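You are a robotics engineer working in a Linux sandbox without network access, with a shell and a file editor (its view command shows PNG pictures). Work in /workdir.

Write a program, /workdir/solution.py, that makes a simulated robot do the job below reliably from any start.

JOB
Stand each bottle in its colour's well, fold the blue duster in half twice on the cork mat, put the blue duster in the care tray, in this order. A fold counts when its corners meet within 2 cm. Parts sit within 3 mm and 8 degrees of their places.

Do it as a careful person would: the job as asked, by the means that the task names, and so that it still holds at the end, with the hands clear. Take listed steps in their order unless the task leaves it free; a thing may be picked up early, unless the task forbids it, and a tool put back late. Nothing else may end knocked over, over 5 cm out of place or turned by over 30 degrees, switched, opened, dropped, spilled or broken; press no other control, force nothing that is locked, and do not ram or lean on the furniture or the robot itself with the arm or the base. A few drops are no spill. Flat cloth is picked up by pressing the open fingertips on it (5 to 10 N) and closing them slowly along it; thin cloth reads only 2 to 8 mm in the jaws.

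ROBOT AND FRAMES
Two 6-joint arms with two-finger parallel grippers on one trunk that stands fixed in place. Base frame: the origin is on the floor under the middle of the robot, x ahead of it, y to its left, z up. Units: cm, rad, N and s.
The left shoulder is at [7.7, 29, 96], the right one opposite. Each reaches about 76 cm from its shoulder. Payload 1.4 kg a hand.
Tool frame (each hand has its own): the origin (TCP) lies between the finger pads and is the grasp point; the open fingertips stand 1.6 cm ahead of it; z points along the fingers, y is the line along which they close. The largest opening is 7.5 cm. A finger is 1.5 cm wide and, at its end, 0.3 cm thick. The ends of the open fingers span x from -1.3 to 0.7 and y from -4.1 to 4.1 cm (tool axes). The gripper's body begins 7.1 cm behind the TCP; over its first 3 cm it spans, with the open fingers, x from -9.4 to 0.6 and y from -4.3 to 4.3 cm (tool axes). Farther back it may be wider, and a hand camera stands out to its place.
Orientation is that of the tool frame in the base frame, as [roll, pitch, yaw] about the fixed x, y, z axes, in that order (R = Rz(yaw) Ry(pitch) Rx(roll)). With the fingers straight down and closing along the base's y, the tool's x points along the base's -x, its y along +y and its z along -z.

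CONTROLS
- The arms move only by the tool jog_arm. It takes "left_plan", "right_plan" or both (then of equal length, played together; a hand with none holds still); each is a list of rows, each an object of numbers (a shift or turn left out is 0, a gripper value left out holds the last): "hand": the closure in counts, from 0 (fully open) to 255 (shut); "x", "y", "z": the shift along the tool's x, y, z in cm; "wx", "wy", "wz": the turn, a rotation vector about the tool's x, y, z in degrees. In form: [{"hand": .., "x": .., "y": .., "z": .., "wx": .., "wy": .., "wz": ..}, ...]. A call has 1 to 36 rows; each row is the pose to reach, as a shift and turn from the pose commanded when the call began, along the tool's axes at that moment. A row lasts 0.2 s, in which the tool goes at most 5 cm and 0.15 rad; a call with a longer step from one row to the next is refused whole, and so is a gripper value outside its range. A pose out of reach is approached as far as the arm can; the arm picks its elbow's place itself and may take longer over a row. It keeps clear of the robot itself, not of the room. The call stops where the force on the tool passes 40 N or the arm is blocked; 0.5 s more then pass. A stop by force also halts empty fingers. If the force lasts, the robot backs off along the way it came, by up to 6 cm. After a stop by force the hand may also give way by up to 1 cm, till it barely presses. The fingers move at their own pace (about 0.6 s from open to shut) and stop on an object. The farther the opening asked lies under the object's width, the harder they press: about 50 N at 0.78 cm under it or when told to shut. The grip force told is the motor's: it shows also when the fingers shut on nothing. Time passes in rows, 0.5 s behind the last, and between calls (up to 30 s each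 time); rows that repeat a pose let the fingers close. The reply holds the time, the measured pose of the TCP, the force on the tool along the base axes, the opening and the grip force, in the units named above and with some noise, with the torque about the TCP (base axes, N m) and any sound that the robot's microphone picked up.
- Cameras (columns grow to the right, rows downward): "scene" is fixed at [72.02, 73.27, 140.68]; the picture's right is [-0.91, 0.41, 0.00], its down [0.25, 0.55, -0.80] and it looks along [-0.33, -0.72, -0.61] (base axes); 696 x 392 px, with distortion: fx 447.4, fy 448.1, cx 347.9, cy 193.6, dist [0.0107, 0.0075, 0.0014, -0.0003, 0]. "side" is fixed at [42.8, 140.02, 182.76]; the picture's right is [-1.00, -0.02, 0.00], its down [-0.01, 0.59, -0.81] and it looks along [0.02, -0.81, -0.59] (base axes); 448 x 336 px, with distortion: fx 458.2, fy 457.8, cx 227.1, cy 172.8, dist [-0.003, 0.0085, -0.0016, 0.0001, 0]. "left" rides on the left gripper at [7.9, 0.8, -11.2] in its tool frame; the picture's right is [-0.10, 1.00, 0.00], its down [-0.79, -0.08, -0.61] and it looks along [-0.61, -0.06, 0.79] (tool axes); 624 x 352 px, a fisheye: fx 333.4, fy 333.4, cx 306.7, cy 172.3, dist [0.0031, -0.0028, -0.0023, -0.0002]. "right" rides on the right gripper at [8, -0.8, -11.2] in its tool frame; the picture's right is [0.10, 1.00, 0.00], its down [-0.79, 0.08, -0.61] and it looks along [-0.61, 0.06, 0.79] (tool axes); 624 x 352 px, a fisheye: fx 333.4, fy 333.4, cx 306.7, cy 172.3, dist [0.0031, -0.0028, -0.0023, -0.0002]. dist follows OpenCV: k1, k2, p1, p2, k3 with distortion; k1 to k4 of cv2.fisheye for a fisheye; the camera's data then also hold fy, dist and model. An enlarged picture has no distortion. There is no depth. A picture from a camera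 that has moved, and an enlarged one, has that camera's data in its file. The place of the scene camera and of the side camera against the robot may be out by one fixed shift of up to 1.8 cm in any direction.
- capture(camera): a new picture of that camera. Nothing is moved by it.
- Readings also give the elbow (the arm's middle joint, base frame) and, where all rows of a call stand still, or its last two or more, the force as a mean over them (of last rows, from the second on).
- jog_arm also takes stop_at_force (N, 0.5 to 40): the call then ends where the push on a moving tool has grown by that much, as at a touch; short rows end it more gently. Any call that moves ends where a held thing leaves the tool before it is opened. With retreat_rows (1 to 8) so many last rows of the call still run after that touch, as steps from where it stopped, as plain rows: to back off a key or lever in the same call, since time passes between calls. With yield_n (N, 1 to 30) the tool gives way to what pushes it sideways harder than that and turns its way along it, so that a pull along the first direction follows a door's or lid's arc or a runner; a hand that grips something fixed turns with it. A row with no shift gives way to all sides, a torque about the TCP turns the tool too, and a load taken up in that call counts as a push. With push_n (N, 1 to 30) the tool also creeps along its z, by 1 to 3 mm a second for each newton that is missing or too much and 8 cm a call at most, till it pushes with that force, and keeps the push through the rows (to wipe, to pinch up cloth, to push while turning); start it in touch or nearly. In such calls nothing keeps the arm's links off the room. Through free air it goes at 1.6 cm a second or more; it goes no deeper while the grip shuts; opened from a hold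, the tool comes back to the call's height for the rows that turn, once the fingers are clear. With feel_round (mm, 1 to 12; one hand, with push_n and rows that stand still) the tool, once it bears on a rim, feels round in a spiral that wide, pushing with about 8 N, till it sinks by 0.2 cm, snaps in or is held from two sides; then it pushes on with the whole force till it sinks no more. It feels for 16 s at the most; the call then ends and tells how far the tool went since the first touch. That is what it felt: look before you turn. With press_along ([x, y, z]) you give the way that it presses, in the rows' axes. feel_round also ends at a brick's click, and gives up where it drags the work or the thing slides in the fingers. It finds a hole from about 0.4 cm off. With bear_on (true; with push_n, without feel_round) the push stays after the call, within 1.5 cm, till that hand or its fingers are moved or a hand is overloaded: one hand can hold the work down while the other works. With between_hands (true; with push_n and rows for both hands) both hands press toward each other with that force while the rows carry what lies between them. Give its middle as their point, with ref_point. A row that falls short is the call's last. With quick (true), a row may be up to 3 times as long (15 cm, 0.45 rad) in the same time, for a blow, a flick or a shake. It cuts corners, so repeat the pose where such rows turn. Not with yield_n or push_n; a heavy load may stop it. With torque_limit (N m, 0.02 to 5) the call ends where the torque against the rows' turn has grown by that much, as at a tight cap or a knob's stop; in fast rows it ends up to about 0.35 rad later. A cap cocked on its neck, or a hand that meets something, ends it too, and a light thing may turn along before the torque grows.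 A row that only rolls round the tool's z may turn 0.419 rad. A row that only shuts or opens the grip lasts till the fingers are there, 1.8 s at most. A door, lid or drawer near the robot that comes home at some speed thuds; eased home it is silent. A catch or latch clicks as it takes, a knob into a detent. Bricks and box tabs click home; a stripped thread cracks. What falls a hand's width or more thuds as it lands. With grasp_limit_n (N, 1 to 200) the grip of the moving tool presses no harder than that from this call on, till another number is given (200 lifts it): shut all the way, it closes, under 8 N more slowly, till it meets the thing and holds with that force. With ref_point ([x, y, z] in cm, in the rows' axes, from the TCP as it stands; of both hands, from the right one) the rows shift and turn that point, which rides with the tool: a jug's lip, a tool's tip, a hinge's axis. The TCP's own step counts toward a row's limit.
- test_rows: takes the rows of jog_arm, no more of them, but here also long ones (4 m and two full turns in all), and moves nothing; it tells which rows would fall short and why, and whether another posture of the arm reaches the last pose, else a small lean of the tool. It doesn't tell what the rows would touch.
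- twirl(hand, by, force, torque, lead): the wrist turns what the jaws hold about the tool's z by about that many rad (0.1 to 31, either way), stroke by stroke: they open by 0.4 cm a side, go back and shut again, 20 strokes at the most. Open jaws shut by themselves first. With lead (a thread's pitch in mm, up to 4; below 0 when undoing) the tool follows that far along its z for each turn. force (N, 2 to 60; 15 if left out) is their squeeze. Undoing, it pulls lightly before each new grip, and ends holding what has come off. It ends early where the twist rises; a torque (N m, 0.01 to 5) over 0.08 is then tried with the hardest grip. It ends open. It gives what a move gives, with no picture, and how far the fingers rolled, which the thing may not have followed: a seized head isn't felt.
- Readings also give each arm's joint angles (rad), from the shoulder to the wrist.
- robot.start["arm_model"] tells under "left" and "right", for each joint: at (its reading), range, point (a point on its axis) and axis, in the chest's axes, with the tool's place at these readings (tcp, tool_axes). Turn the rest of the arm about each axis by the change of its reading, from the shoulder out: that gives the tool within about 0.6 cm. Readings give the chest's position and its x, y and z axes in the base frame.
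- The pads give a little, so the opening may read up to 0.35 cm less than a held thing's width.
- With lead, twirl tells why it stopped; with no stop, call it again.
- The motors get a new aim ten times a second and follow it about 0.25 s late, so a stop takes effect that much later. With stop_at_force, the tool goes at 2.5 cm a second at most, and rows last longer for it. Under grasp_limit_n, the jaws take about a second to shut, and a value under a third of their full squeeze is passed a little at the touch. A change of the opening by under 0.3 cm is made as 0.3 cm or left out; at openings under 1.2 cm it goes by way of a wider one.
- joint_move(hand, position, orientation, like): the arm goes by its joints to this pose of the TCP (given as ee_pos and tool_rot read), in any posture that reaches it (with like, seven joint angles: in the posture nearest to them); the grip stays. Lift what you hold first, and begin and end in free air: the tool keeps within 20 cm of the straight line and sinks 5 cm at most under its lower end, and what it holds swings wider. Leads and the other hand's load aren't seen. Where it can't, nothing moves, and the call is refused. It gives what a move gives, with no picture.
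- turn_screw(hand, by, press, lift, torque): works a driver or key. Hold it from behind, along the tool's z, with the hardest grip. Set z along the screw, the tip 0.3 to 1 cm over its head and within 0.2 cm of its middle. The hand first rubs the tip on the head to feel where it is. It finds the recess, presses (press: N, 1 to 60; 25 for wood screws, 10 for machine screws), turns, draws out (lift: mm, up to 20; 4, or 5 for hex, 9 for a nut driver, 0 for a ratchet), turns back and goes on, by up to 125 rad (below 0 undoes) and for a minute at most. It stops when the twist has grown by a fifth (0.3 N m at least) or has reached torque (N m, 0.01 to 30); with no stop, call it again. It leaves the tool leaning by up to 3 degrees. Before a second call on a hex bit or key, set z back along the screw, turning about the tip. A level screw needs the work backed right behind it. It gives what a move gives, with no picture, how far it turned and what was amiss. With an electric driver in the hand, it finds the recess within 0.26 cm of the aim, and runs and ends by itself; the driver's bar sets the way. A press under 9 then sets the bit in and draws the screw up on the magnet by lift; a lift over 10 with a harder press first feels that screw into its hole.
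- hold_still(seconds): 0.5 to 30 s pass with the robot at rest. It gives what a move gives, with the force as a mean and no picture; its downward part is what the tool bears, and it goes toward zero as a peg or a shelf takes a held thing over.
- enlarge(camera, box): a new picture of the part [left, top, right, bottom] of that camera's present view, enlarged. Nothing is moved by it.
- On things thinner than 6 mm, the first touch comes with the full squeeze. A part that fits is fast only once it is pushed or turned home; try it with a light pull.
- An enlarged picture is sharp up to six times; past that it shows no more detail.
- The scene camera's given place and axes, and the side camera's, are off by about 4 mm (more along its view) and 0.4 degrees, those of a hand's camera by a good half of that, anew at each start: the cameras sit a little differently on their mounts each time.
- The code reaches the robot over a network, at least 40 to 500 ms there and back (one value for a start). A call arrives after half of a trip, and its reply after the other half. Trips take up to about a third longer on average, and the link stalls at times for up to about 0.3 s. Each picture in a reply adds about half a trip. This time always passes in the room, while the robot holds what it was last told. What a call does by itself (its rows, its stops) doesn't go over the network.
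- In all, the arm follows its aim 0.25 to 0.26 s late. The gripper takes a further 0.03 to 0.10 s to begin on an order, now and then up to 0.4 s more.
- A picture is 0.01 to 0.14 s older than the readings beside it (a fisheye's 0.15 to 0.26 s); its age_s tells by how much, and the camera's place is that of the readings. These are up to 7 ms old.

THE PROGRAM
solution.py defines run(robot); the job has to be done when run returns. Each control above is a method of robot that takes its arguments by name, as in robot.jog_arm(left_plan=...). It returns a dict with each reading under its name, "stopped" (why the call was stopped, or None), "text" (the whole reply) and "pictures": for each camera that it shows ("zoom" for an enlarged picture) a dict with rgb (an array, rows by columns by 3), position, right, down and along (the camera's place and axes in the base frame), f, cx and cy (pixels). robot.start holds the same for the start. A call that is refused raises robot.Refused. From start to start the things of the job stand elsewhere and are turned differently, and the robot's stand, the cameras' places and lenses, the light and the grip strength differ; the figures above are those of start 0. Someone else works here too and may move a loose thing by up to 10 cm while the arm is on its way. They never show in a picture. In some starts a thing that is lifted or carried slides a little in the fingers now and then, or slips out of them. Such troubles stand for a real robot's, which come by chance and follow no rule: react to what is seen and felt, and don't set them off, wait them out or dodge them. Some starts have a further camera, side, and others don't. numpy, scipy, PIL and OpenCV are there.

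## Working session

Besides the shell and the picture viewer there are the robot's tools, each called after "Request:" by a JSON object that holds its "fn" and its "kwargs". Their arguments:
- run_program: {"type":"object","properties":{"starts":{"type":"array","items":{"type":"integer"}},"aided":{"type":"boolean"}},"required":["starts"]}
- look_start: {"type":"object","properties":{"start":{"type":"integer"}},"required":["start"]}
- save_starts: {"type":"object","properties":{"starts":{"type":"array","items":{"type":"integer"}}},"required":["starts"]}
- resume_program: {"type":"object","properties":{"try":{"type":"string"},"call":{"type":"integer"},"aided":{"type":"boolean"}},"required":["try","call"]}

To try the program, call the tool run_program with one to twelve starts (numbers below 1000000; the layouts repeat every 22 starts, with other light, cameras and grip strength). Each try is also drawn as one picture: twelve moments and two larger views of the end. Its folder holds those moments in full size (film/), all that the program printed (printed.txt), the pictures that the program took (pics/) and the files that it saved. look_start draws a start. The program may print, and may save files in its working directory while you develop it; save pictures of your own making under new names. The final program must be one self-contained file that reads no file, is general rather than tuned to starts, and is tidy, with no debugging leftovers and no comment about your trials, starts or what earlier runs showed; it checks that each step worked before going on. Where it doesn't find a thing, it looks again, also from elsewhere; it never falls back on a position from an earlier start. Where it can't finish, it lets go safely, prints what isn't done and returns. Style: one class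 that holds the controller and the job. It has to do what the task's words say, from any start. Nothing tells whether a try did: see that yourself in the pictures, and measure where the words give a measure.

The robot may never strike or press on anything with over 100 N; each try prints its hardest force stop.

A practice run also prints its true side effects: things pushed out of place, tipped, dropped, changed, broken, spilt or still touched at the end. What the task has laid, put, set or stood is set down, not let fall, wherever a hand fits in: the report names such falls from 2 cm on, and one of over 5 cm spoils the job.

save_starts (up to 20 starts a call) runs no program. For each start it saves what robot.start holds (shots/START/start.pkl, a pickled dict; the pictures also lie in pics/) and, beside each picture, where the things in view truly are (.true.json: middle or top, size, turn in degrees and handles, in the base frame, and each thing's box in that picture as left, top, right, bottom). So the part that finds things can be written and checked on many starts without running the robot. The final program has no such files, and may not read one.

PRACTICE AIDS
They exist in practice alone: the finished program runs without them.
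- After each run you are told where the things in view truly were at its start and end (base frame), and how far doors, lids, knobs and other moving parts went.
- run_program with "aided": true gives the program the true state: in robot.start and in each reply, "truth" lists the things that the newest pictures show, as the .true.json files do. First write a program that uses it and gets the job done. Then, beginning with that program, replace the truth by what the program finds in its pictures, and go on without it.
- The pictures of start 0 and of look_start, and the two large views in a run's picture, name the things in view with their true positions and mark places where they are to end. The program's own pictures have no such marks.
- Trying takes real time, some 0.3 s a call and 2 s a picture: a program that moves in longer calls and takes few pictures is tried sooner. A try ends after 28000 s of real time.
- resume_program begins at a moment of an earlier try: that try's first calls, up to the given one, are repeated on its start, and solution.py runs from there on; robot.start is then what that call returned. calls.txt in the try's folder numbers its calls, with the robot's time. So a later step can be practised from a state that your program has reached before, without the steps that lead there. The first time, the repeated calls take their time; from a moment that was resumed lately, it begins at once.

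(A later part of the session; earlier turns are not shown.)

```bash
cd /workdir; ls; ls src dev runs; wc -l src/*.py; cat solution.py; cat queue.txt
```

```text
dev
pics
queue.txt
runs
shots
solution.py
src
start0
dev:
__pycache__
build.sh
callpics.py
chk.py
ctl.py
edges.py
exp.py
harness.py
job.py
kin.py
maps.py
multi.py
ps.py
sum.py
t.py
tools.py
why.py

runs:
003_start0
004_start0
004_start22
005_start0
005_start2
005_start3
005_start6
006_start2
006_start3
006_start6
007_start3
008_start0
008_start2
009_start0
009_start2
010_start0
010_start2
011_start0
011_start11
011_start2
011_start5
012_start2
013_start5
014_start2
015_start2
016_start1
016_start10
016_start15
016_start19
016_start3
016_start4
016_start7
016_start8
017_start0
018_start1
018_start12
018_start13
018_start14
018_start15
018_start20
018_start21
018_start3
018_start4
018_start9
019_start4
020_start4
021_start4
022_start4
023_start4
024_start4
025_start4
026_start4
027_start4
028_start4
029_start4
030_start4
031_start4
032_start4
033_start4

src:
00_head.py
10_geom.py
20_outline.py
30_ctl.py
40_bottles.py
50_duster.py
60_fold.py
   62 src/00_head.py
  331 src/10_geom.py
  119 src/20_outline.py
  291 src/30_ctl.py
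  226 src/40_bottles.py
  276 src/50_duster.py
   36 src/60_fold.py
 1341 total
import sys; sys.path.insert(0,'/workdir/dev')
from harness import *
def gap(j,poses):
    (a,ra),(b,rb)=[j.body(h,poses[h],3) for h in HANDS]; return (norm(a[:,None]-b)-ra[:,None]-rb).min()
def run(robot):
    v=pop(); j=restore(Dev,'/workdir/runs/'+v['ck'],robot); j.robot.n=v['n']; j.note('VARIANT',v)
    j.shift_seen=lambda *a:np.zeros(2); j.holds_duster=lambda h:True
    k=j.corners(False); order=np.argsort(k[:,1]); R,L=k[order[:2],:2].mean(0),k[order[2:],:2].mean(0); far=order[2:]
    n=unit(L-R); e=-across(n); a,d=v['a']; be=bearing(e); W=14.0
    def f():
        u=unit(e+n); u2=unit(n-e)
        spots={'left':make_spot(R+a*e+d*n-u*2.5,u,5),'right':make_spot(R+(W-a)*e+d*n-u2*2.5,u2,5)}
        for sp in spots.values(): sp.slide=1
        j.leans={'left':0,'right':v['lean']}
        j.note('plan',gap(j,{h:j.pinch_pose(h,spots[h],1) for h in HANDS}))
        j.pinch(spots,None); j.stage('lifted')
        j.work_place=lambda:j.mat[:2]+[-3.5,-11]
        headings,span=j.hang(); j.note('plan',headings,gap(j,{h:j.pose(h) for h in HANDS})); place=j.work_place(); x0=place[0]-DUSTER_SIDE/2; span-=0.7
        j.draw_out(headings,span,x0+DUSTER_SIDE-6,5); j.stage('drawn')
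        ends={h:np.array([x0+a,place[1]+s*span/2,j.mat[2]]) for h,s in zip(HANDS,(1,-1))}
        j.lead({h:[p+[19,0,8.5],p+[14,0,10.5],p+[7,0,8],p+[3,0,4]] for h,p in ends.items()},headings,speed=2.5)
        j.stage('hover'); k=j.corners(False); C=k[far,:2].mean(0)
        for z in (2.5,1.4):
            j.lead({'left':[at_height(C+[v['b'],-v['b']],j.mat[2]+z)],'right':[at_height(C+[v['b'],-v['b']-span-0.5],j.mat[2]+z)]},headings,speed=1.5)
        j.stage('placed'); j.look('left')
        j.set_fingers(HANDS,5.5); j.lead({h:[j.tip(h)+7*UP] for h in HANDS},headings); j.leans=dict.fromkeys(HANDS,0.0)
        j.survey_duster(); k=j.corners(False); j.note('EXP',norm(k[:,None]-k).max()); j.save()
    guarded(j,f)
```

```bash
cd /workdir; cat src/00_head.py src/10_geom.py src/20_outline.py
```

```text
"""Stand three bottles in their wells, fold the duster twice on the cork mat, put it in the tray.

Lengths are in cm and angles in rad unless a name says otherwise. All places are in a world
frame that is tied to the cork mat: its edges locate the fixed cameras and calibrate both arms.
"""
import itertools
import time
from types import SimpleNamespace

import cv2
import numpy as np
from scipy import ndimage
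from scipy.optimize import least_squares
from scipy.spatial.transform import Rotation

HANDS = ("left", "right")
UP = np.array([0.0, 0.0, 1.0])
DOWN = np.diag([-1.0, 1.0, -1.0])
SQUARE = np.array([[-0.5, -0.5], [0.5, -0.5], [0.5, 0.5], [-0.5, 0.5]])

# The gripper.
FULL_OPENING = 7.5
FINGERTIP = np.array([0.2, 0.0, 1.6])
STEADYING_TIME = 0.35  # s: a hand camera's picture is older than the readings
# Balls (x, y, z, radius in tool axes) that hold the hand behind its fingers, camera included.
HAND_BALLS = np.array([
    [-2, -2.2, -8.6, 2.7], [-2, 2.2, -8.6, 2.7], [-7, -2.2, -8.6, 2.7], [-7, 2.2, -8.6, 2.7],
    [-4.4, 0, -12.5, 3.8], [-4.4, 0, -17, 4.2], [-9, 0, -17, 3.8],
    [1.5, 0, -12, 1.1], [3.5, 0, -12, 1.1], [5.5, 0, -12, 1.1], [8.2, 0, -11.7, 2.0]])
# The same for one finger, with y counted from its pad.
FINGER_BALLS = np.array([[0, 0.2, 0.9, 0.7], [-0.8, 0.4, -1, 1.1], [-1.8, 0.7, -3.2, 1.6],
                         [-2.5, 1.0, -5.6, 2.1], [-6, 1.0, -5.8, 2.0]])

# How far out from a shoulder and how far up a hand camera meets the shelf and the arm's column.
SHELF_CORNER, COLUMN_CORNER = (12.0, -7.0), (8.0, 9.0)

# Sizes of the things of the job.
MAT_SIDE, MAT_THICKNESS = 42.0, 0.3
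COLOURS = ("red", "yellow", "green")
BOTTLE_RADIUS, BOTTLE_HEIGHT, LABEL_SPAN = 1.78, 10.8, (2.5, 7.5)
CAP_RADIUS, CAP_SPAN = 1.04, (8.95, 10.75)
RING_RADII = 2.07, 2.8
TRAY_SIZE, TRAY_HEIGHT, TRAY_FLOOR = np.array([29.6, 23.6]), 3.0, 0.6
WELLS_FROM_TRAY_MIDDLE, WELLS_FROM_TRAY_BED = 11.6, 14.6

# How a bottle is handled: height of the grip on it, opening of the fingers, their force in N,
# the hand's distance for a last look, and the lift that clears the tray's rim.
BOTTLE_GRASP_HEIGHT, BOTTLE_OPENING, BOTTLE_GRIP, STAND_OFF, CARRY_HEIGHT = 5.8, 6.0, 40, 8.5, 4.5

# The duster's side, the cells of its map, and the push in N for a pinch.
DUSTER_SIDE, MAP_STEP, REACH = 29.7, 0.2, 67.0

# Spread of an arm's errors: joint offsets, sag of three joints, base shift, base turn,
# shift and turn of the hand camera on its mount.
ARM_SPREAD = np.r_[[0.035] * 6, [0.01] * 3, [2.0] * 3, [0.015] * 3, [0.2] * 3, [0.005] * 3]
CAMERA_SPREAD = np.r_[[1.0] * 3, [0.007] * 3]


class Unfinished(Exception):
    """A step of the job could not be done."""


# ---------------------------------------------------------------- geometry

def norm(v):
    return np.linalg.norm(v, axis=-1)


def unit(v):
    v = np.asarray(v, float)
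    return v / (norm(v)[..., None] + 1e-12)


def turn(vector):
    """Rotation matrix of a rotation vector."""
    return cv2.Rodrigues(np.asarray(vector, float))[0]


def turn_vector(matrix):
    return Rotation.from_matrix(matrix).as_rotvec()


def wrap(angle, period=2 * np.pi):
    return (angle + period / 2) % period - period / 2


def bearing(v):
    return np.arctan2(v[1], v[0])


def direction(angle):
    return np.array([np.cos(angle), np.sin(angle)])


def across(v):
    """A plane vector turned a quarter to the left."""
    return np.stack([-v[..., 1], v[..., 0]], -1)


def at_height(xy, z):
    xy = np.asarray(xy, float)[..., :2]
    return np.concatenate([xy, np.broadcast_to(z, xy.shape[:-1])[..., None]], -1)


def rectangle(centre, yaw, size):
    """Corners of a rectangle in the plane, counter-clockwise."""
    return centre[:2] + (SQUARE * size) @ turn(UP * yaw)[:2, :2].T


def tool_axes(heading, tilt, roll=0.0):
    """Fingers leaning by `tilt` from straight down toward `heading`, rolled about themselves."""
    return turn(UP * heading) @ turn([0, -tilt, 0]) @ DOWN @ turn(UP * roll)


def make_row(shift=(0, 0, 0), spin=(0, 0, 0), opening=None):
    row = dict(zip(("x", "y", "z", "wx", "wy", "wz"), np.r_[shift, np.degrees(spin)].tolist()))
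    if opening is not None:
        row["hand"] = int(round(255 * (1 - opening / FULL_OPENING)))
    return row


# ---------------------------------------------------------------- kinematics

def arm_geometry(model, chest):
    """Link lengths and joint conventions of an arm, from the robot's own model."""
    used = [0, 1, 3, 4, 5, 6]
    point, axis = np.array(model["point"])[used] + chest, unit(np.array(model["axis"])[used])
    tcp, axes = np.array(model["tcp"]) + chest, np.array(model["tool_axes"]).T
    wrist = point[4] + axis[4] * ((point[5] - point[4]) @ axis[4])
    arm = SimpleNamespace(
        point=point, axis=axis, tcp=tcp, axes=Rotation.from_matrix(axes).as_matrix(),
        at=np.array(model["at"])[used], range=np.array(model["range"])[used],
        base=at_height(point[0], point[1, 2]), shoulder=norm(point[1, :2] - point[0, :2]),
        links=norm(np.diff([*point[1:4], wrist], axis=0)), hand=axes.T @ (tcp - wrist))
    arm.sign = np.sign([axis[0, 2], 1, 1, 1, axis[4] @ np.cross(axes[:, 2], axis[1]),
                        axis[5] @ axes[:, 2]])
    arm.zero = arm.at - arm.sign * link_angles(arm, tcp, axes)[0]
    return arm


def link_angles(arm, position, axes):
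    """Closed-form angles of the six links for a tool pose, and the reach that is left."""
    upper, fore, last = arm.links
    wrist = position - axes @ arm.hand - arm.base
    heading = bearing(wrist)
    cos, sin = np.cos(heading), np.sin(heading)
    x, z = (np.array([[cos, sin, 0], [-sin, cos, 0], [0, 0, 1]]) @ axes).T[::2]
    pitch = np.arctan2(z[0], z[2]) % (2 * np.pi)
    out = np.hypot(*wrist[:2]) - arm.shoulder - last * np.sin(pitch)
    rise = wrist[2] - last * np.cos(pitch)
    span = np.hypot(out, rise)
    elbow = np.arccos(np.clip((span ** 2 - upper ** 2 - fore ** 2) / (2 * upper * fore), -1, 1))
    shoulder = np.arctan2(out, rise) - np.arctan2(fore * np.sin(elbow),
                                                  upper + fore * np.cos(elbow))
    roll = np.arctan2(-x[1], (x[0] * z[2] - x[2] * z[0]))
    angles = [heading, shoulder, elbow, pitch - shoulder - elbow,
              np.arcsin(np.clip(z[1], -1, 1)), -roll]
    return np.array(angles), upper + fore - span


def inverse(arm, position, axes):
    """Joint readings for a tool pose, and how far they stay from any limit (below 0: beyond)."""
    angles, reach = link_angles(arm, position, axes)
    joints = arm.zero + arm.sign * angles
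    margin = min((joints - arm.range[:, 0]).min(), (arm.range[:, 1] - joints).min(), reach / 8)
    return joints, margin


def forward(arm, joints):
    """Tool position and axes for joint readings, and a point on each joint's axis."""
    axes, shift, points = np.eye(3), np.zeros(3), []
    for point, axis, angle in zip(arm.point, arm.axis, joints - arm.at):
        points.append(axes @ point + shift)
        axes = axes @ turn(axis * angle)
        shift = points[-1] - axes @ point
    return axes @ arm.tcp + shift, axes @ arm.axes, np.array(points)


def true_pose(arm, error, position, axes):
    """Where the tool really is when it reads this pose."""
    joints = inverse(arm, position, axes)[0]
    read_position, read_axes, points = forward(arm, joints)
    lever = (points[4, :2] - points[1:4, :2]) @ unit(points[4, :2] - arm.base[:2])
    sag = np.r_[0, error[6:9] * lever / [40, 25, 7], 0, 0]
    bent_position, bent_axes, _ = forward(arm, joints + error[:6] + sag)
    lean = turn(error[12:15])
    position = bent_position + position - read_position
    return (arm.base + error[9:12] + lean @ (position - arm.base),
            lean @ bent_axes @ read_axes.T @ axes)


def read_pose(arm, error, position, axes):
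    """The pose that the tool reads when it really is at this one."""
    guess = position, axes
    for _ in range(3):
        real = true_pose(arm, error, *guess)
        guess = guess[0] + position - real[0], axes @ real[1].T @ guess[1]
    return guess


# ---------------------------------------------------------------- pictures

def project(view, points):
    """Pixels of world points; those behind the camera come out far off the picture."""
    local = (np.asarray(points, float) - view.position) @ view.axes
    k = view.dist
    if view.fisheye:
        radius = norm(local[..., :2]) + 1e-9
        angle = np.arctan2(radius, local[..., 2])
        flat = local[..., :2] * (angle * np.polyval([*k[3::-1], 1], angle ** 2) / radius)[..., None]
    else:
        x, y = np.moveaxis(local[..., :2] / np.maximum(local[..., 2:], 1e-3), -1, 0).clip(-3, 3)
        square = x * x + y * y
        gain = np.polyval([k[4], k[1], k[0], 1], square)
        flat = np.stack([x * gain + 2 * k[2] * x * y + k[3] * (square + 2 * x * x),
                         y * gain + 2 * k[3] * x * y + k[2] * (square + 2 * y * y)], -1)
    return np.where(local[..., 2:] > 0.1, flat * view.focal + view.centre, -1e4)


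def sight_lines(view, pixels):
    """Unit rays through pixels, in the camera's own axes."""
    flat = ((np.asarray(pixels, float) - view.centre) / view.focal).reshape(-1, 1, 2)
    undistort = cv2.fisheye.undistortPoints if view.fisheye else cv2.undistortPoints
    return unit(at_height(undistort(flat, np.eye(3), view.dist)[:, 0], 1.0))


def back_project(view, pixels, z):
    """World points at height z that are seen at these pixels."""
    rays = sight_lines(view, pixels) @ view.axes.T
    return view.position + rays * ((z - view.position[2]) / rays[:, 2])[:, None]


def sample(image, pixels):
    """Values of a float picture at a grid of pixels; NaN outside it."""
    return cv2.remap(image, pixels.astype(np.float32), None, cv2.INTER_LINEAR,
                     borderMode=cv2.BORDER_CONSTANT, borderValue=(np.nan,) * 3)


def plane_grid(centre, half, step):
    """World x, y of the cells of a square map; the column is x and the row is y."""
    ticks = np.arange(-half, half + step / 2, step)
    return np.stack(np.meshgrid(ticks, ticks), -1) + centre[:2]


def warmth(rgb):
    """High for cork, about zero for the bench, and well below zero for the duster."""
    return (rgb[..., 0] - rgb[..., 2]) / (rgb.sum(-1) + 12)


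def shows_colour(rgb, colour):
    """Which values of a white-balanced picture have this colour."""
    rgb = np.nan_to_num(rgb)
    top = rgb.max(-1) + 4
    redder, greener = (rgb[..., 0] - rgb[..., 1]) / top, (rgb[..., 1] - rgb[..., 2]) / top
    if colour == "red":
        return (redder - greener > 0.33) & (top > 35)
    if colour == "yellow":
        return (greener > 0.35) & (redder > 0.05) & (redder < greener - 0.1) & (top > 60)
    return (redder < -0.15) & (greener > 0.15) & (top > 30)


def bottle_rim(view, foot, axis):
    """Points on the outline of a bottle's foot, label and cap in a picture, and points inside."""
    offset = view.position - foot
    toward = unit(offset - axis * (offset @ axis))
    side = np.cross(axis, toward)
    rim, inside = [], []
    for radius, (low, high) in ((BOTTLE_RADIUS - 0.02, (0.1, LABEL_SPAN[0])),
                                (BOTTLE_RADIUS, LABEL_SPAN), (CAP_RADIUS, CAP_SPAN)):
        def surface(angle, z):
            return foot + z * axis + radius * (np.cos(angle) * toward + np.sin(angle) * side)

        top_shows = radius == CAP_RADIUS and offset @ axis > high
        for angle in np.linspace(-0.9, 0.9, 7):
            for point, inward in ((surface(angle, low), axis),
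                                  (surface(angle + np.pi * top_shows, high), -axis)):
                rim.append(point)
                inside.append(point + 0.1 * inward)
        grazing = np.arccos(min(radius / (offset @ toward), 1))
        for sign, z in itertools.product((-1, 1), np.arange(low + 0.3, high, 0.4)):
            rim.append(surface(sign * grazing, z))
            inside.append(rim[-1] - 0.1 * sign * side)
    return np.array(rim), np.array(inside)


def ring_rim(view, centre, axis):
    """Points on both rims of a well's ring, and points inside its colour."""
    spokes = at_height(direction(np.arange(0, 2 * np.pi, 0.13)).T, 0)
    inner, outer = RING_RADII
    return (centre + np.r_[inner * spokes, outer * spokes],
            centre + np.r_[(inner + 0.1) * spokes, (outer - 0.1) * spokes])


def blank_out(view, points):
    """Mark the part of a picture that lies between these points as unknown."""
    pixels = project(view, points.reshape(-1, 3))
    pixels = pixels[pixels[:, 0] > -1e3]
    if len(pixels) > 2:
        cv2.fillConvexPoly(view.rgb, cv2.convexHull(pixels.round().astype(np.int32)), (np.nan,) * 3)


def fit_rims(colour, views, rims, origin, axis, spread):
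    """Fit a bottle or a ring to pictures; `spread` is the doubt in x, y, z and its lean.

    Returns its origin, its axis and the share of its rims that fits."""
    def placed(x):
        spin, pivot = turn(np.r_[x[3:] * spread[3], 0]), BOTTLE_GRASP_HEIGHT * axis
        return origin + x[:3] * spread[:3] + pivot - spin @ pivot, spin

    def misfit(x):
        base, spin = placed(x)
        return np.concatenate([x] + [
            np.arcsinh(((project(view, base + rim @ spin.T) - pixels) * inward).sum(1) / 0.7)
            for view, rim, pixels, inward in seen])

    x = np.zeros(5)
    for reach, sought in ((0.9, colour), (0.5, colour), (0.4, None), (0.25, None), (0.15, None)):
        base, spin = placed(x)
        seen, count = [], 0
        for view in views:
            rim, inside = rims(view, base, spin @ axis)
            pixels_per_cm = view.focal[0] / norm(view.position - rim.mean(0))
            found, pixels, inward = rim_edges(view, sought, rim, inside,
                                              max(2.0, reach * pixels_per_cm))
            seen.append((view, (rim[found] - base) @ spin, pixels[found], inward[found]))
            count += len(rim)
        fit = least_squares(misfit, x, max_nfev=15)
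        x = fit.x
    base, spin = placed(x)
    return base, spin @ axis, (abs(fit.fun[5:]) < 1.5).sum() / count


def rim_edges(view, colour, rim, inside, reach):
    """Edges near rim points, of a colour or else of any kind: which were found, the pixels and
    the ways along which they were sought."""
    pixels = project(view, rim)
    inward = unit(project(view, inside) - pixels)
    steps = np.arange(-reach - 2, reach + 2.1, 0.5)
    strips = sum(sample(view.rgb, (pixels + k * across(inward))[:, None]
                        + steps[:, None] * inward[:, None]) for k in (-1, 0, 1)) / 3
    contrast = np.nan_to_num(norm(strips[:, 6:-2] ** 0.5 - strips[:, 2:-6] ** 0.5))
    if colour:
        has = shows_colour(strips, colour)
        contrast *= has[:, 8:] & ~has[:, :-8]
    best = (contrast * np.exp(-(steps[4:-4] / reach) ** 2 / 2)).argmax(1)
    peak = contrast[np.arange(len(rim)), best]
    weight = np.maximum(contrast - 0.7 * peak[:, None], 0)
    weight *= abs(steps[4:-4] - steps[4:-4][best, None]) < 2.1
    shift = weight @ steps[4:-4] / (weight.sum(1) + 1e-9)
    return peak > 1.0, pixels + shift[:, None] * inward, inward


def mat_edge_rays(view, corners, reach):
    """Rays to the mat's rim, sought within `reach` pixels of where it is expected.

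    Returns the rays in the camera's axes and, for each, the two ends of its edge."""
    image = cv2.GaussianBlur(view.rgb, (0, 0), 0.8)
    steps = np.arange(-reach - 5, reach + 5.1, 0.5)
    found, ends = [], []
    for side in range(4):
        first, second = corners[side], corners[(side + 1) % 4]
        inward = at_height(across(unit(second - first)), 0)
        points = first + np.linspace(0.03, 0.97, 36)[:, None] * (second - first)
        pixels = project(view, points)
        normal = across(unit(project(view, points + 0.1 * unit(second - first)) - pixels))
        normal *= np.sign(((project(view, points + 0.1 * inward) - pixels) * normal).sum(1))[:, None]
        strips = np.nan_to_num(sample(image, pixels[:, None] + steps[:, None] * normal[:, None]))
        warm, light = warmth(strips), strips.sum(-1)
        outer, inner = np.s_[:, :-14], np.s_[:, 14:]
        ratio = light[outer] / (light[inner] + 1)
        plausible = ((light[inner] > 100) & (ratio > 0.6) & (ratio < 1.7)
                     & (abs(warm[outer]) < 0.13) & (warm[inner] > 0.1) & (warm[inner] < 0.4))
        rise = (warm[inner] - warm[outer]) * plausible
        for row, best in enumerate(rise.argmax(1)):
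            if rise[row, best] > 0.11 and 3 <= best < rise.shape[1] - 3:
                window = np.s_[best - 3:best + 18]
                slope = np.diff(warm[row, window])
                slope = np.maximum(slope - 0.2 * slope.max(), 0)
                shift = slope @ (steps[window][1:] - 0.25) / slope.sum()
                found.append(pixels[row] + shift * normal[row])
                flank_shows = (view.position - first) @ inward < 0
                ends.append(np.array([first, second]) - UP * MAT_THICKNESS * flank_shows / 2)
    if len(found) < 12:
        return None
    return sight_lines(view, found), np.array(ends)


def edge_misfit(position, axes, rays, ends):
    """How far rays pass from their edges, in thousandths of a rad."""
    planes = unit(np.cross(ends[:, 0] - position, ends[:, 1] - position))
    return 1000 * ((rays @ axes.T) * planes).sum(1)


# ---------------------------------------------------------------- the duster's outline

def make_map(grid, mask, unseen, views):
    """The duster seen from above: its area, outline and the corners of that outline."""
    depth = MAP_STEP * ndimage.gaussian_filter(
        ndimage.distance_transform_edt(mask) - ndimage.distance_transform_edt(~mask), 1)

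    def depth_at(points):
        cells = np.moveaxis((points - grid[0, 0])[..., ::-1] / MAP_STEP, -1, 0)
        return ndimage.map_coordinates(depth, cells.reshape(2, -1), order=1,
                                       mode="nearest").reshape(cells.shape[1:])

    contour = max(cv2.findContours(mask.astype(np.uint8), cv2.RETR_EXTERNAL,
                                   cv2.CHAIN_APPROX_NONE)[0], key=len)
    outline = grid[0, 0] + MAP_STEP * contour[::-1, 0]
    ahead, behind = (np.roll(outline, steps, 0) - outline for steps in (-11, 11))
    angles = np.arctan2((across(ahead) * behind).sum(1), (ahead * behind).sum(1)) % (2 * np.pi)
    angles = ndimage.gaussian_filter1d(angles, 1.5, mode="wrap")
    sharpest = angles == ndimage.minimum_filter1d(angles, 21, mode="wrap")
    return SimpleNamespace(
        grid=grid, mask=mask, views=views, depth_at=depth_at, outline=outline, angles=angles,
        tips=np.flatnonzero(sharpest & (angles < 2.6)), middle=grid[mask].mean(0),
        area=mask.sum() * MAP_STEP ** 2, hidden=(unseen & (abs(depth + 0.7) < 0.25)).sum() * MAP_STEP ** 2 / 0.5)


def make_spot(place, inward, width=3.6):
    """Where to pinch: between the fingertips, which close along `inward` from this opening."""
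    return SimpleNamespace(place=place, inward=inward, width=width, slide=0.8, force=7, corner=False, heading=None)


def spot_at_tip(duster, tip, width=3.6):
    """A pinch along the middle of a tip of the outline."""
    point = duster.outline[tip]
    near = duster.grid[duster.mask & (norm(duster.grid - point) < 5)]
    inward = unit(near.mean(0) - point)
    return make_spot(point + (0.6 + width / 2) * inward, inward, width)


def spot_on_edge(duster, end, other_end, width=3.6):
    """A pinch along an edge of the outline, as near to its end as the fingers find cloth."""
    along = unit(other_end - end)
    steps = np.arange(-1, 8, 0.1)[:, None]
    lines = [end + side * 1.2 * across(along) + steps * along for side in (1, -1)]
    line = max(lines, key=lambda points: duster.depth_at(points).mean())
    first = np.argmax(duster.depth_at(line) > 0.4)
    return make_spot(line[first] + along * width / 2, along, width)


def is_edge(duster, first, second):
    """Whether the outline runs straight from one of its points to another."""
    count = len(duster.outline)
    if (second - first) % count > count / 2:
        first, second = second, first
    points = np.roll(duster.outline, -first, 0)[:(second - first) % count + 1]
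    inward = (points - points[0]) @ across(unit(points[-1] - points[0]))
    return inward.min() > -1.6 and inward.max() < 2.2 and norm(points[-1] - points[0]) < DUSTER_SIDE + 1.5


def corner_odds(duster, drawn, known):
    """For each tip of the outline, the odds that it is one of the duster's own corners.

    What trailed when it was last `drawn` out is a corner; so is what lies where one was let go."""
    points = duster.outline[duster.tips]
    odds = 0.4 * np.clip(2.5 - duster.angles[duster.tips], 0.1, 1)
    if drawn is not None:
        behind = points @ drawn - (duster.outline @ drawn).min()
        odds += 0.55 * np.clip(1.2 - behind / 9, 0, 1)
    for place in known:
        nearest = norm(points - place).argmin()
        odds[nearest] += 0.45 * (norm(points[nearest] - place) < 5)
    return odds.clip(0, 0.95)


def pairs_to_spread(duster, odds):
    """Pairs of pinches, those first that most likely take two corners of one edge."""
    pairs = []
    for pair in itertools.combinations(range(len(odds)), 2):
        tips, chances = duster.tips[list(pair)], odds[list(pair)]
        ends = duster.outline[tips]
        span = norm(ends[1] - ends[0])
        if span > 14:
            edge = is_edge(duster, *tips)
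            merit = (chances.sum() + 0.5 * chances.max() + min(span, 26) / 60
                     + 0.5 * edge * chances.max() * min(span / 26, 1) - 0.5 * (span > DUSTER_SIDE + 1.5))
            pairs.append((merit, tips, chances, edge))
    for _, tips, chances, edge in sorted(pairs, key=lambda pair: -pair[0]):
        ends = duster.outline[tips]
        spots = ([spot_on_edge(duster, *ends), spot_on_edge(duster, *ends[::-1])] if edge
                 else [spot_at_tip(duster, tip) for tip in tips])
        for spot, chance in zip(spots, chances):
            spot.corner = chance > 0.6
        yield spots


def square_corner(duster, tip):
    """The place of a flat, square corner at a tip of the outline, or None if it is blunt or askew."""
    points = np.roll(duster.outline, -tip, 0)
    lines = []
    for flank in (points[:60], points[:-60:-1]):
        flank = flank[abs(norm(flank - points[0]) - 5) < 3]
        if len(flank) < 10:
            return None
        along = np.linalg.svd(flank - flank.mean(0))[2][0]
        lines.append((flank.mean(0), along * np.sign(along @ (flank[-1] - flank[0]))))
    (first, ahead), (second, behind) = lines
    if abs(ahead @ behind) > 0.35:
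        return None
    corner = first + ahead * np.linalg.solve(np.c_[ahead, -behind], second - first)[0]
    return corner if norm(points - corner).min() < 0.9 else None


def clean_edges(duster):
    """Pairs of flat, square corners with a whole edge of the duster between them."""
    corners = {tip: square_corner(duster, tip) for tip in duster.tips}
    corners = {tip: corner for tip, corner in corners.items() if corner is not None}
    return [(corners[first], corners[second]) for first, second in itertools.combinations(corners, 2)
            if norm(corners[first] - corners[second]) > DUSTER_SIDE - 2.5 and is_edge(duster, first, second)]
```

```bash
cd /workdir; cat src/30_ctl.py
```

```text
class CareKitJob:
    """The controller of both arms and the job that they do."""

    def __init__(self, robot):
        self.robot = robot
        self.state = robot.start
        chest = np.array(self.state["chest position"])
        self.arms = {h: arm_geometry(self.state["arm_model"][h], chest) for h in HANDS}
        self.errors = {h: np.zeros(len(ARM_SPREAD)) for h in HANDS}
        self.edges_seen = {h: [] for h in HANDS}
        self.fixed = [name for name in robot.start["pictures"] if name not in HANDS]
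        self.errors.update({name: np.zeros(6) for name in self.fixed})
        self.gains = {name: np.ones(3, np.float32) for name in self.errors}
        self.views = {name: self.make_view(name, picture)
                      for name, picture in robot.start["pictures"].items()}
        self.mat = self.mat_yaw = self.bench = self.duster_place = None
        self.bottles, self.wells, self.seated, self.tray = {}, {}, set(), None
        self.slides = {}

    # ------------------------------------------------------------ cameras and calibration

    def make_view(self, name, picture):
        axes = np.array([picture[key] for key in ("right", "down", "along")], float).T
        view = SimpleNamespace(
            name=name, rgb=picture["rgb"] * self.gains[name],
            given=(np.array(picture["position"], float), Rotation.from_matrix(axes).as_matrix()),
            focal=np.array([picture["f"], picture.get("fy", picture["f"])]),
            centre=np.array([picture["cx"], picture["cy"]]),
            dist=np.array(picture.get("dist", np.zeros(5)), float),
            fisheye=picture.get("model") == "fisheye",
            tool=self.reading(name) if name in HANDS else None)
        return self.locate(view)

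    def camera_pose(self, view, error):
        position, axes = view.given
        if view.tool is None:
            return position + error[:3], turn(error[3:]) @ axes
        real = true_pose(self.arms[view.name], error, *view.tool)
        mount = view.tool[1].T
        return (real[0] + real[1] @ (mount @ (position - view.tool[0]) + error[15:18]),
                real[1] @ turn(error[18:]) @ mount @ axes)

    def locate(self, view):
        view.position, view.axes = self.camera_pose(view, self.errors[view.name])
        return view

    def mat_corners(self):
        return at_height(rectangle(self.mat, self.mat_yaw, MAT_SIDE), self.mat[2])

    def find_mat(self):
        """Search the fixed cameras' pictures for a cork square, then fit it and them exactly."""
        step, chest = 0.6, np.array(self.state["chest position"])
        grid = plane_grid(chest + [50, 0, 0], 66, step)
        cells = plane_grid(np.zeros(2), 0.62 * MAT_SIDE, step)
        best = -np.inf
        for z in chest[2] - np.arange(10, 36, 1.5):
            warm = sum(np.nan_to_num(np.clip(sample(
                warmth(self.views[name].rgb), project(self.views[name], at_height(grid, z))),
                0.02, 0.2) - 0.11) for name in self.fixed).astype(np.float32)
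            for yaw in np.radians(np.arange(-12, 13, 3)):
                depth = MAT_SIDE / 2 - abs(cells @ turn(UP * yaw)[:2, :2]).max(-1)
                template = np.sign(depth) * (abs(depth) < 2.5)
                score = cv2.filter2D(warm, -1, template.astype(np.float32))
                if score.max() > best:
                    best = score.max()
                    self.mat = at_height(grid.reshape(-1, 2)[score.argmax()], z)
                    self.mat_yaw = yaw
        for reach in (14, 6, 3):
            self.fit_mat(reach)
        self.bench, self.duster_place = self.mat[2] - MAT_THICKNESS, self.mat[:2]

    def balance(self, view):
        """Set a camera's colour gains so that the bench round the mat comes out mid grey."""
        corners = rectangle(self.mat, self.mat_yaw, MAT_SIDE + 4)
        band = np.linspace(corners, np.roll(corners, 1, 0), 40)
        values = np.nan_to_num(sample(view.rgb, project(view, at_height(band, self.bench))))
        values = values[(abs(warmth(values)) < 0.13) & (values.sum(-1) > 150)]
        if len(values) > 10:
            gain = (125 / np.median(values, 0)).astype(np.float32)
            self.gains[view.name] *= gain
            view.rgb *= gain

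    def look(self, name):
        """A new picture; one from a hand also refines that arm's calibration."""
        if name in HANDS:
            time.sleep(STEADYING_TIME)
        view = self.make_view(name, self.robot.capture(camera=name)["pictures"][name])
        if name in HANDS:
            self.calibrate(view)
        self.views[name] = view
        return view

    def look_closer(self, name, points):
        """An enlarged picture that holds these points, as far as the camera sees them."""
        size = self.views[name].rgb.shape[1::-1]
        pixels = project(self.views[name], points).reshape(-1, 2)
        low, high = np.clip([pixels.min(0), pixels.max(0)], 0, size)
        if (high - low).min() < 12:
            return self.look(name)
        reply = self.robot.enlarge(camera=name, box=[int(edge) for edge in (*low, *high)])
        return self.make_view(name, reply["pictures"]["zoom"])

    def fit_mat(self, reach):
        middle, yaw = self.mat, self.mat_yaw
        seen = {name: mat_edge_rays(self.views[name], self.mat_corners(), reach)
                for name in self.fixed}
        seen = {name: edges for name, edges in seen.items() if edges}
        if not seen:
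            raise Unfinished("the cork mat was not found")

        def misfit(x):
            parts = [x[4:] / np.tile(CAMERA_SPREAD, len(seen))]
            for error, (name, (rays, ends)) in zip(x[4:].reshape(-1, 6), seen.items()):
                moved = (ends - middle) @ turn(UP * x[3]).T + middle + x[:3]
                miss = edge_misfit(*self.camera_pose(self.views[name], error), rays, moved)
                parts.append(np.arcsinh(miss / 0.5))
            return np.concatenate(parts)

        start = np.concatenate([np.zeros(4)] + [self.errors[name] for name in seen])
        x = least_squares(misfit, start, x_scale="jac").x
        self.mat, self.mat_yaw = middle + x[:3], yaw + x[3]
        for error, name in zip(x[4:].reshape(-1, 6), seen):
            self.errors[name] = error
            self.locate(self.views[name])

    def calibrate(self, view):
        """Refine an arm's errors by the mat's edges in one more picture of its camera."""
        hand, seen = view.name, self.edges_seen[view.name]

        def misfit(x, pictures):
            error = x * ARM_SPREAD
            return np.concatenate([x] + [
                np.arcsinh(edge_misfit(*self.camera_pose(v, error), *edges)) * 3 / len(edges[0]) ** 0.5
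                for v, edges in pictures])

        seen[:] = seen[:4] + seen[4:][-6:]
        for reach in (36, 12, 4) if not seen else (16, 5) if len(seen) < 4 else (6,):
            edges = mat_edge_rays(view, self.mat_corners(), reach)
            if edges is None:
                return
            fit = least_squares(misfit, self.errors[hand] / ARM_SPREAD,
                                args=(seen + [(view, edges)],), max_nfev=12)
            self.errors[hand] = fit.x * ARM_SPREAD
            self.locate(view)
        seen.append((view, edges))

    # ------------------------------------------------------------ moving

    def reading(self, hand):
        return (np.array(self.state[hand + "_ee_pos"], float),
                Rotation.from_euler("xyz", self.state[hand + "_tool_rot"]).as_matrix())

    def pose(self, hand):
        return true_pose(self.arms[hand], self.errors[hand], *self.reading(hand))

    def opening(self, hand):
        return self.state[hand + "_gripper_width"]

    def jog(self, plans, **options):
        self.state = self.robot.jog_arm(**{h + "_plan": rows for h, rows in plans.items()}, **options)
        return self.state["stopped"]

    def move(self, paths, speed=4.0, opening=None, **options):
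        """Lead hands in step along straight lines through world poses, `speed` cm a row.

        Returns why the robot stopped early, or None."""
        begin = {hand: self.reading(hand) for hand in paths}
        track = {hand: [begin[hand]] for hand in paths}
        for goals in zip(*paths.values()):
            legs = {}
            for hand, goal in zip(paths, goals):
                position, axes = read_pose(self.arms[hand], self.errors[hand], *goal)
                start = track[hand][-1]
                legs[hand] = start, position - start[0], turn_vector(start[1].T @ axes)
            count = int(max(max(norm(shift) / speed, norm(spin) / 0.14)
                            for _, shift, spin in legs.values())) + 1
            for hand, (start, shift, spin) in legs.items():
                track[hand] += [(start[0] + shift * part, start[1] @ turn(spin * part))
                                for part in np.arange(1, count + 1) / count]
        for first in range(0, len(track[hand]) - 1, 36):
            plans = {}
            for hand, poses in track.items():
                origin, axes = poses[first]
                plans[hand] = [make_row(axes.T @ (p - origin), turn_vector(axes.T @ r), opening)
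                               for p, r in poses[first + 1:first + 37]]
            if self.jog(plans, **options):
                return self.state["stopped"]
        return None

    def shift(self, hand, by, **options):
        position, axes = self.pose(hand)
        return self.move({hand: [(position + by, axes)]}, **options)

    def settle(self, goals, within=0.12):
        """Work off what the soft joints leave of the way to these poses."""
        for _ in range(4):
            off = {hand: [goal] for hand, goal in goals.items()
                   if norm(self.pose(hand)[0] - goal[0]) > within}
            if not off or self.move(off):
                return

    def set_fingers(self, hands, opening, **options):
        return self.jog({hand: [make_row(opening=opening)] for hand in hands}, **options)

    def margin(self, hand, pose):
        """How far a world pose stays from the arm's limits and its camera from the robot's body."""
        arm, error = self.arms[hand], self.errors[hand]
        real = true_pose(arm, error, *pose)
        position, axes = 2 * pose[0] - real[0], pose[1] @ real[1].T @ pose[1]
        camera = position + axes @ HAND_BALLS[-1, :3] - arm.base
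        shelf = max(camera[0] - SHELF_CORNER[0], camera[2] - SHELF_CORNER[1])
        column = max(norm(camera[:2]) - COLUMN_CORNER[0], camera[2] - COLUMN_CORNER[1])
        return min(inverse(arm, position, axes)[1], shelf / 8, column / 8)

    def outward(self, hand, point):
        return bearing(point[:2] - self.arms[hand].base[:2])

    def reachable(self, hand, position, tilt=0.3, roll=0.0, heading=None):
        """The pose at this place whose lean is nearest to `tilt` and well within reach."""
        heading = self.outward(hand, position) if heading is None else heading
        poses = [(np.asarray(position, float), tool_axes(heading, lean, roll))
                 for lean in sorted(np.arange(0, 1.7, 0.06), key=lambda lean: abs(lean - tilt))]
        return max(poses, key=lambda pose: min(self.margin(hand, pose), 0.14))

    def body(self, hand, pose, opening):
        """Centres and radii of balls that hold the fingers, the hand and the forearm."""
        finger = FINGER_BALLS + [0, opening / 2, 0, 0]
        balls = np.r_[finger, finger * [1, -1, 1, 1], HAND_BALLS]
        arm = self.arms[hand]
        points = forward(arm, inverse(arm, *pose)[0])[2]
        return (np.r_[pose[0] + balls[:, :3] @ pose[1].T, np.linspace(points[3], points[2], 5)],
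                np.r_[balls[:, 3], [4.5] * 5])

    def clearance(self, centres, radii, ignore=None):
        """Least gap between balls and the bench, the tray and the bottles."""
        gaps = [centres[:, 2] - self.bench]
        if self.tray is not None:
            local = abs((centres[:, :2] - self.tray.middle) @ turn(UP * self.tray.yaw)[:2, :2])
            gaps.append(norm(np.maximum(np.c_[local - TRAY_SIZE / 2, gaps[0] - TRAY_HEIGHT], 0)))
        for colour, foot in self.bottles.items():
            if colour != ignore:
                aside, above = norm(centres[:, :2] - foot[:2]), centres[:, 2] - foot[2]
                for radius, top in ((BOTTLE_RADIUS, CAP_SPAN[0]), (CAP_RADIUS, CAP_SPAN[1])):
                    gaps.append(norm(np.maximum(np.c_[aside - radius, above - top], 0)))
        return (np.min(gaps, 0) - radii).min()

    def joint_path(self, hand, start, goal):
        """Poses along an even turn of all joints, arched upward as far as the way needs."""
        arm = self.arms[hand]
        first, last = inverse(arm, *start)[0], inverse(arm, *goal)[0]
        parts = np.linspace(0, 1, 13)[1:-1]
        enough = min(3.0, *(self.clearance(*self.body(hand, pose, 5)) for pose in (start, goal)))
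        for lift in (0, 0.12, 0.25, 0.4, 0.55):
            joints = first + parts[:, None] * (last - first)
            joints[:, 1] -= lift * np.sin(np.pi * parts) ** 0.5
            path = [forward(arm, angles)[:2] for angles in joints]
            if min(self.clearance(*self.body(hand, pose, 5)) for pose in path) > enough - 0.3:
                break
        return path

    def travel(self, goals, opening=None):
        """Move hands through free air to these poses."""
        paths = {hand: self.joint_path(hand, self.pose(hand), goal) for hand, goal in goals.items()}
        length = max(norm(self.pose(h)[0] - goal[0]) + 30 * norm(turn_vector(self.pose(h)[1].T @ goal[1]))
                     for h, goal in goals.items())
        every = 6 if length < 20 else 3 if length < 60 else 2
        return self.move({hand: paths[hand][every - 1::every] + [goals[hand]] for hand in goals},
                         speed=4.8, opening=opening)

    def lookout(self, hand, heading, out=22.0, height=23.0):
        """A pose near the shoulder from which the hand's camera overlooks the bench."""
        place = self.arms[hand].base[:2] + out * direction(heading)
        return self.reachable(hand, at_height(place, self.bench + height), 0.0)

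    def get_bearings(self):
        """Find the mat and calibrate the cameras and the arms by it."""
        self.find_mat()
        for hand in HANDS:
            self.calibrate(self.views[hand])
        for view in self.views.values():
            self.balance(view)
        toward = {hand: self.outward(hand, self.mat) for hand in HANDS}
        for left, right in (((toward["left"] - 0.2, 33, 17), (toward["right"] - 0.25, 36, 21)),
                            ((toward["left"] + 0.3, 22, 23), (toward["right"] - 0.5, 22, 23))):
            self.travel({"left": self.lookout("left", *left), "right": self.lookout("right", *right)})
            for hand in HANDS:
                self.look(hand)

    def note(self, *values):
        pass
```

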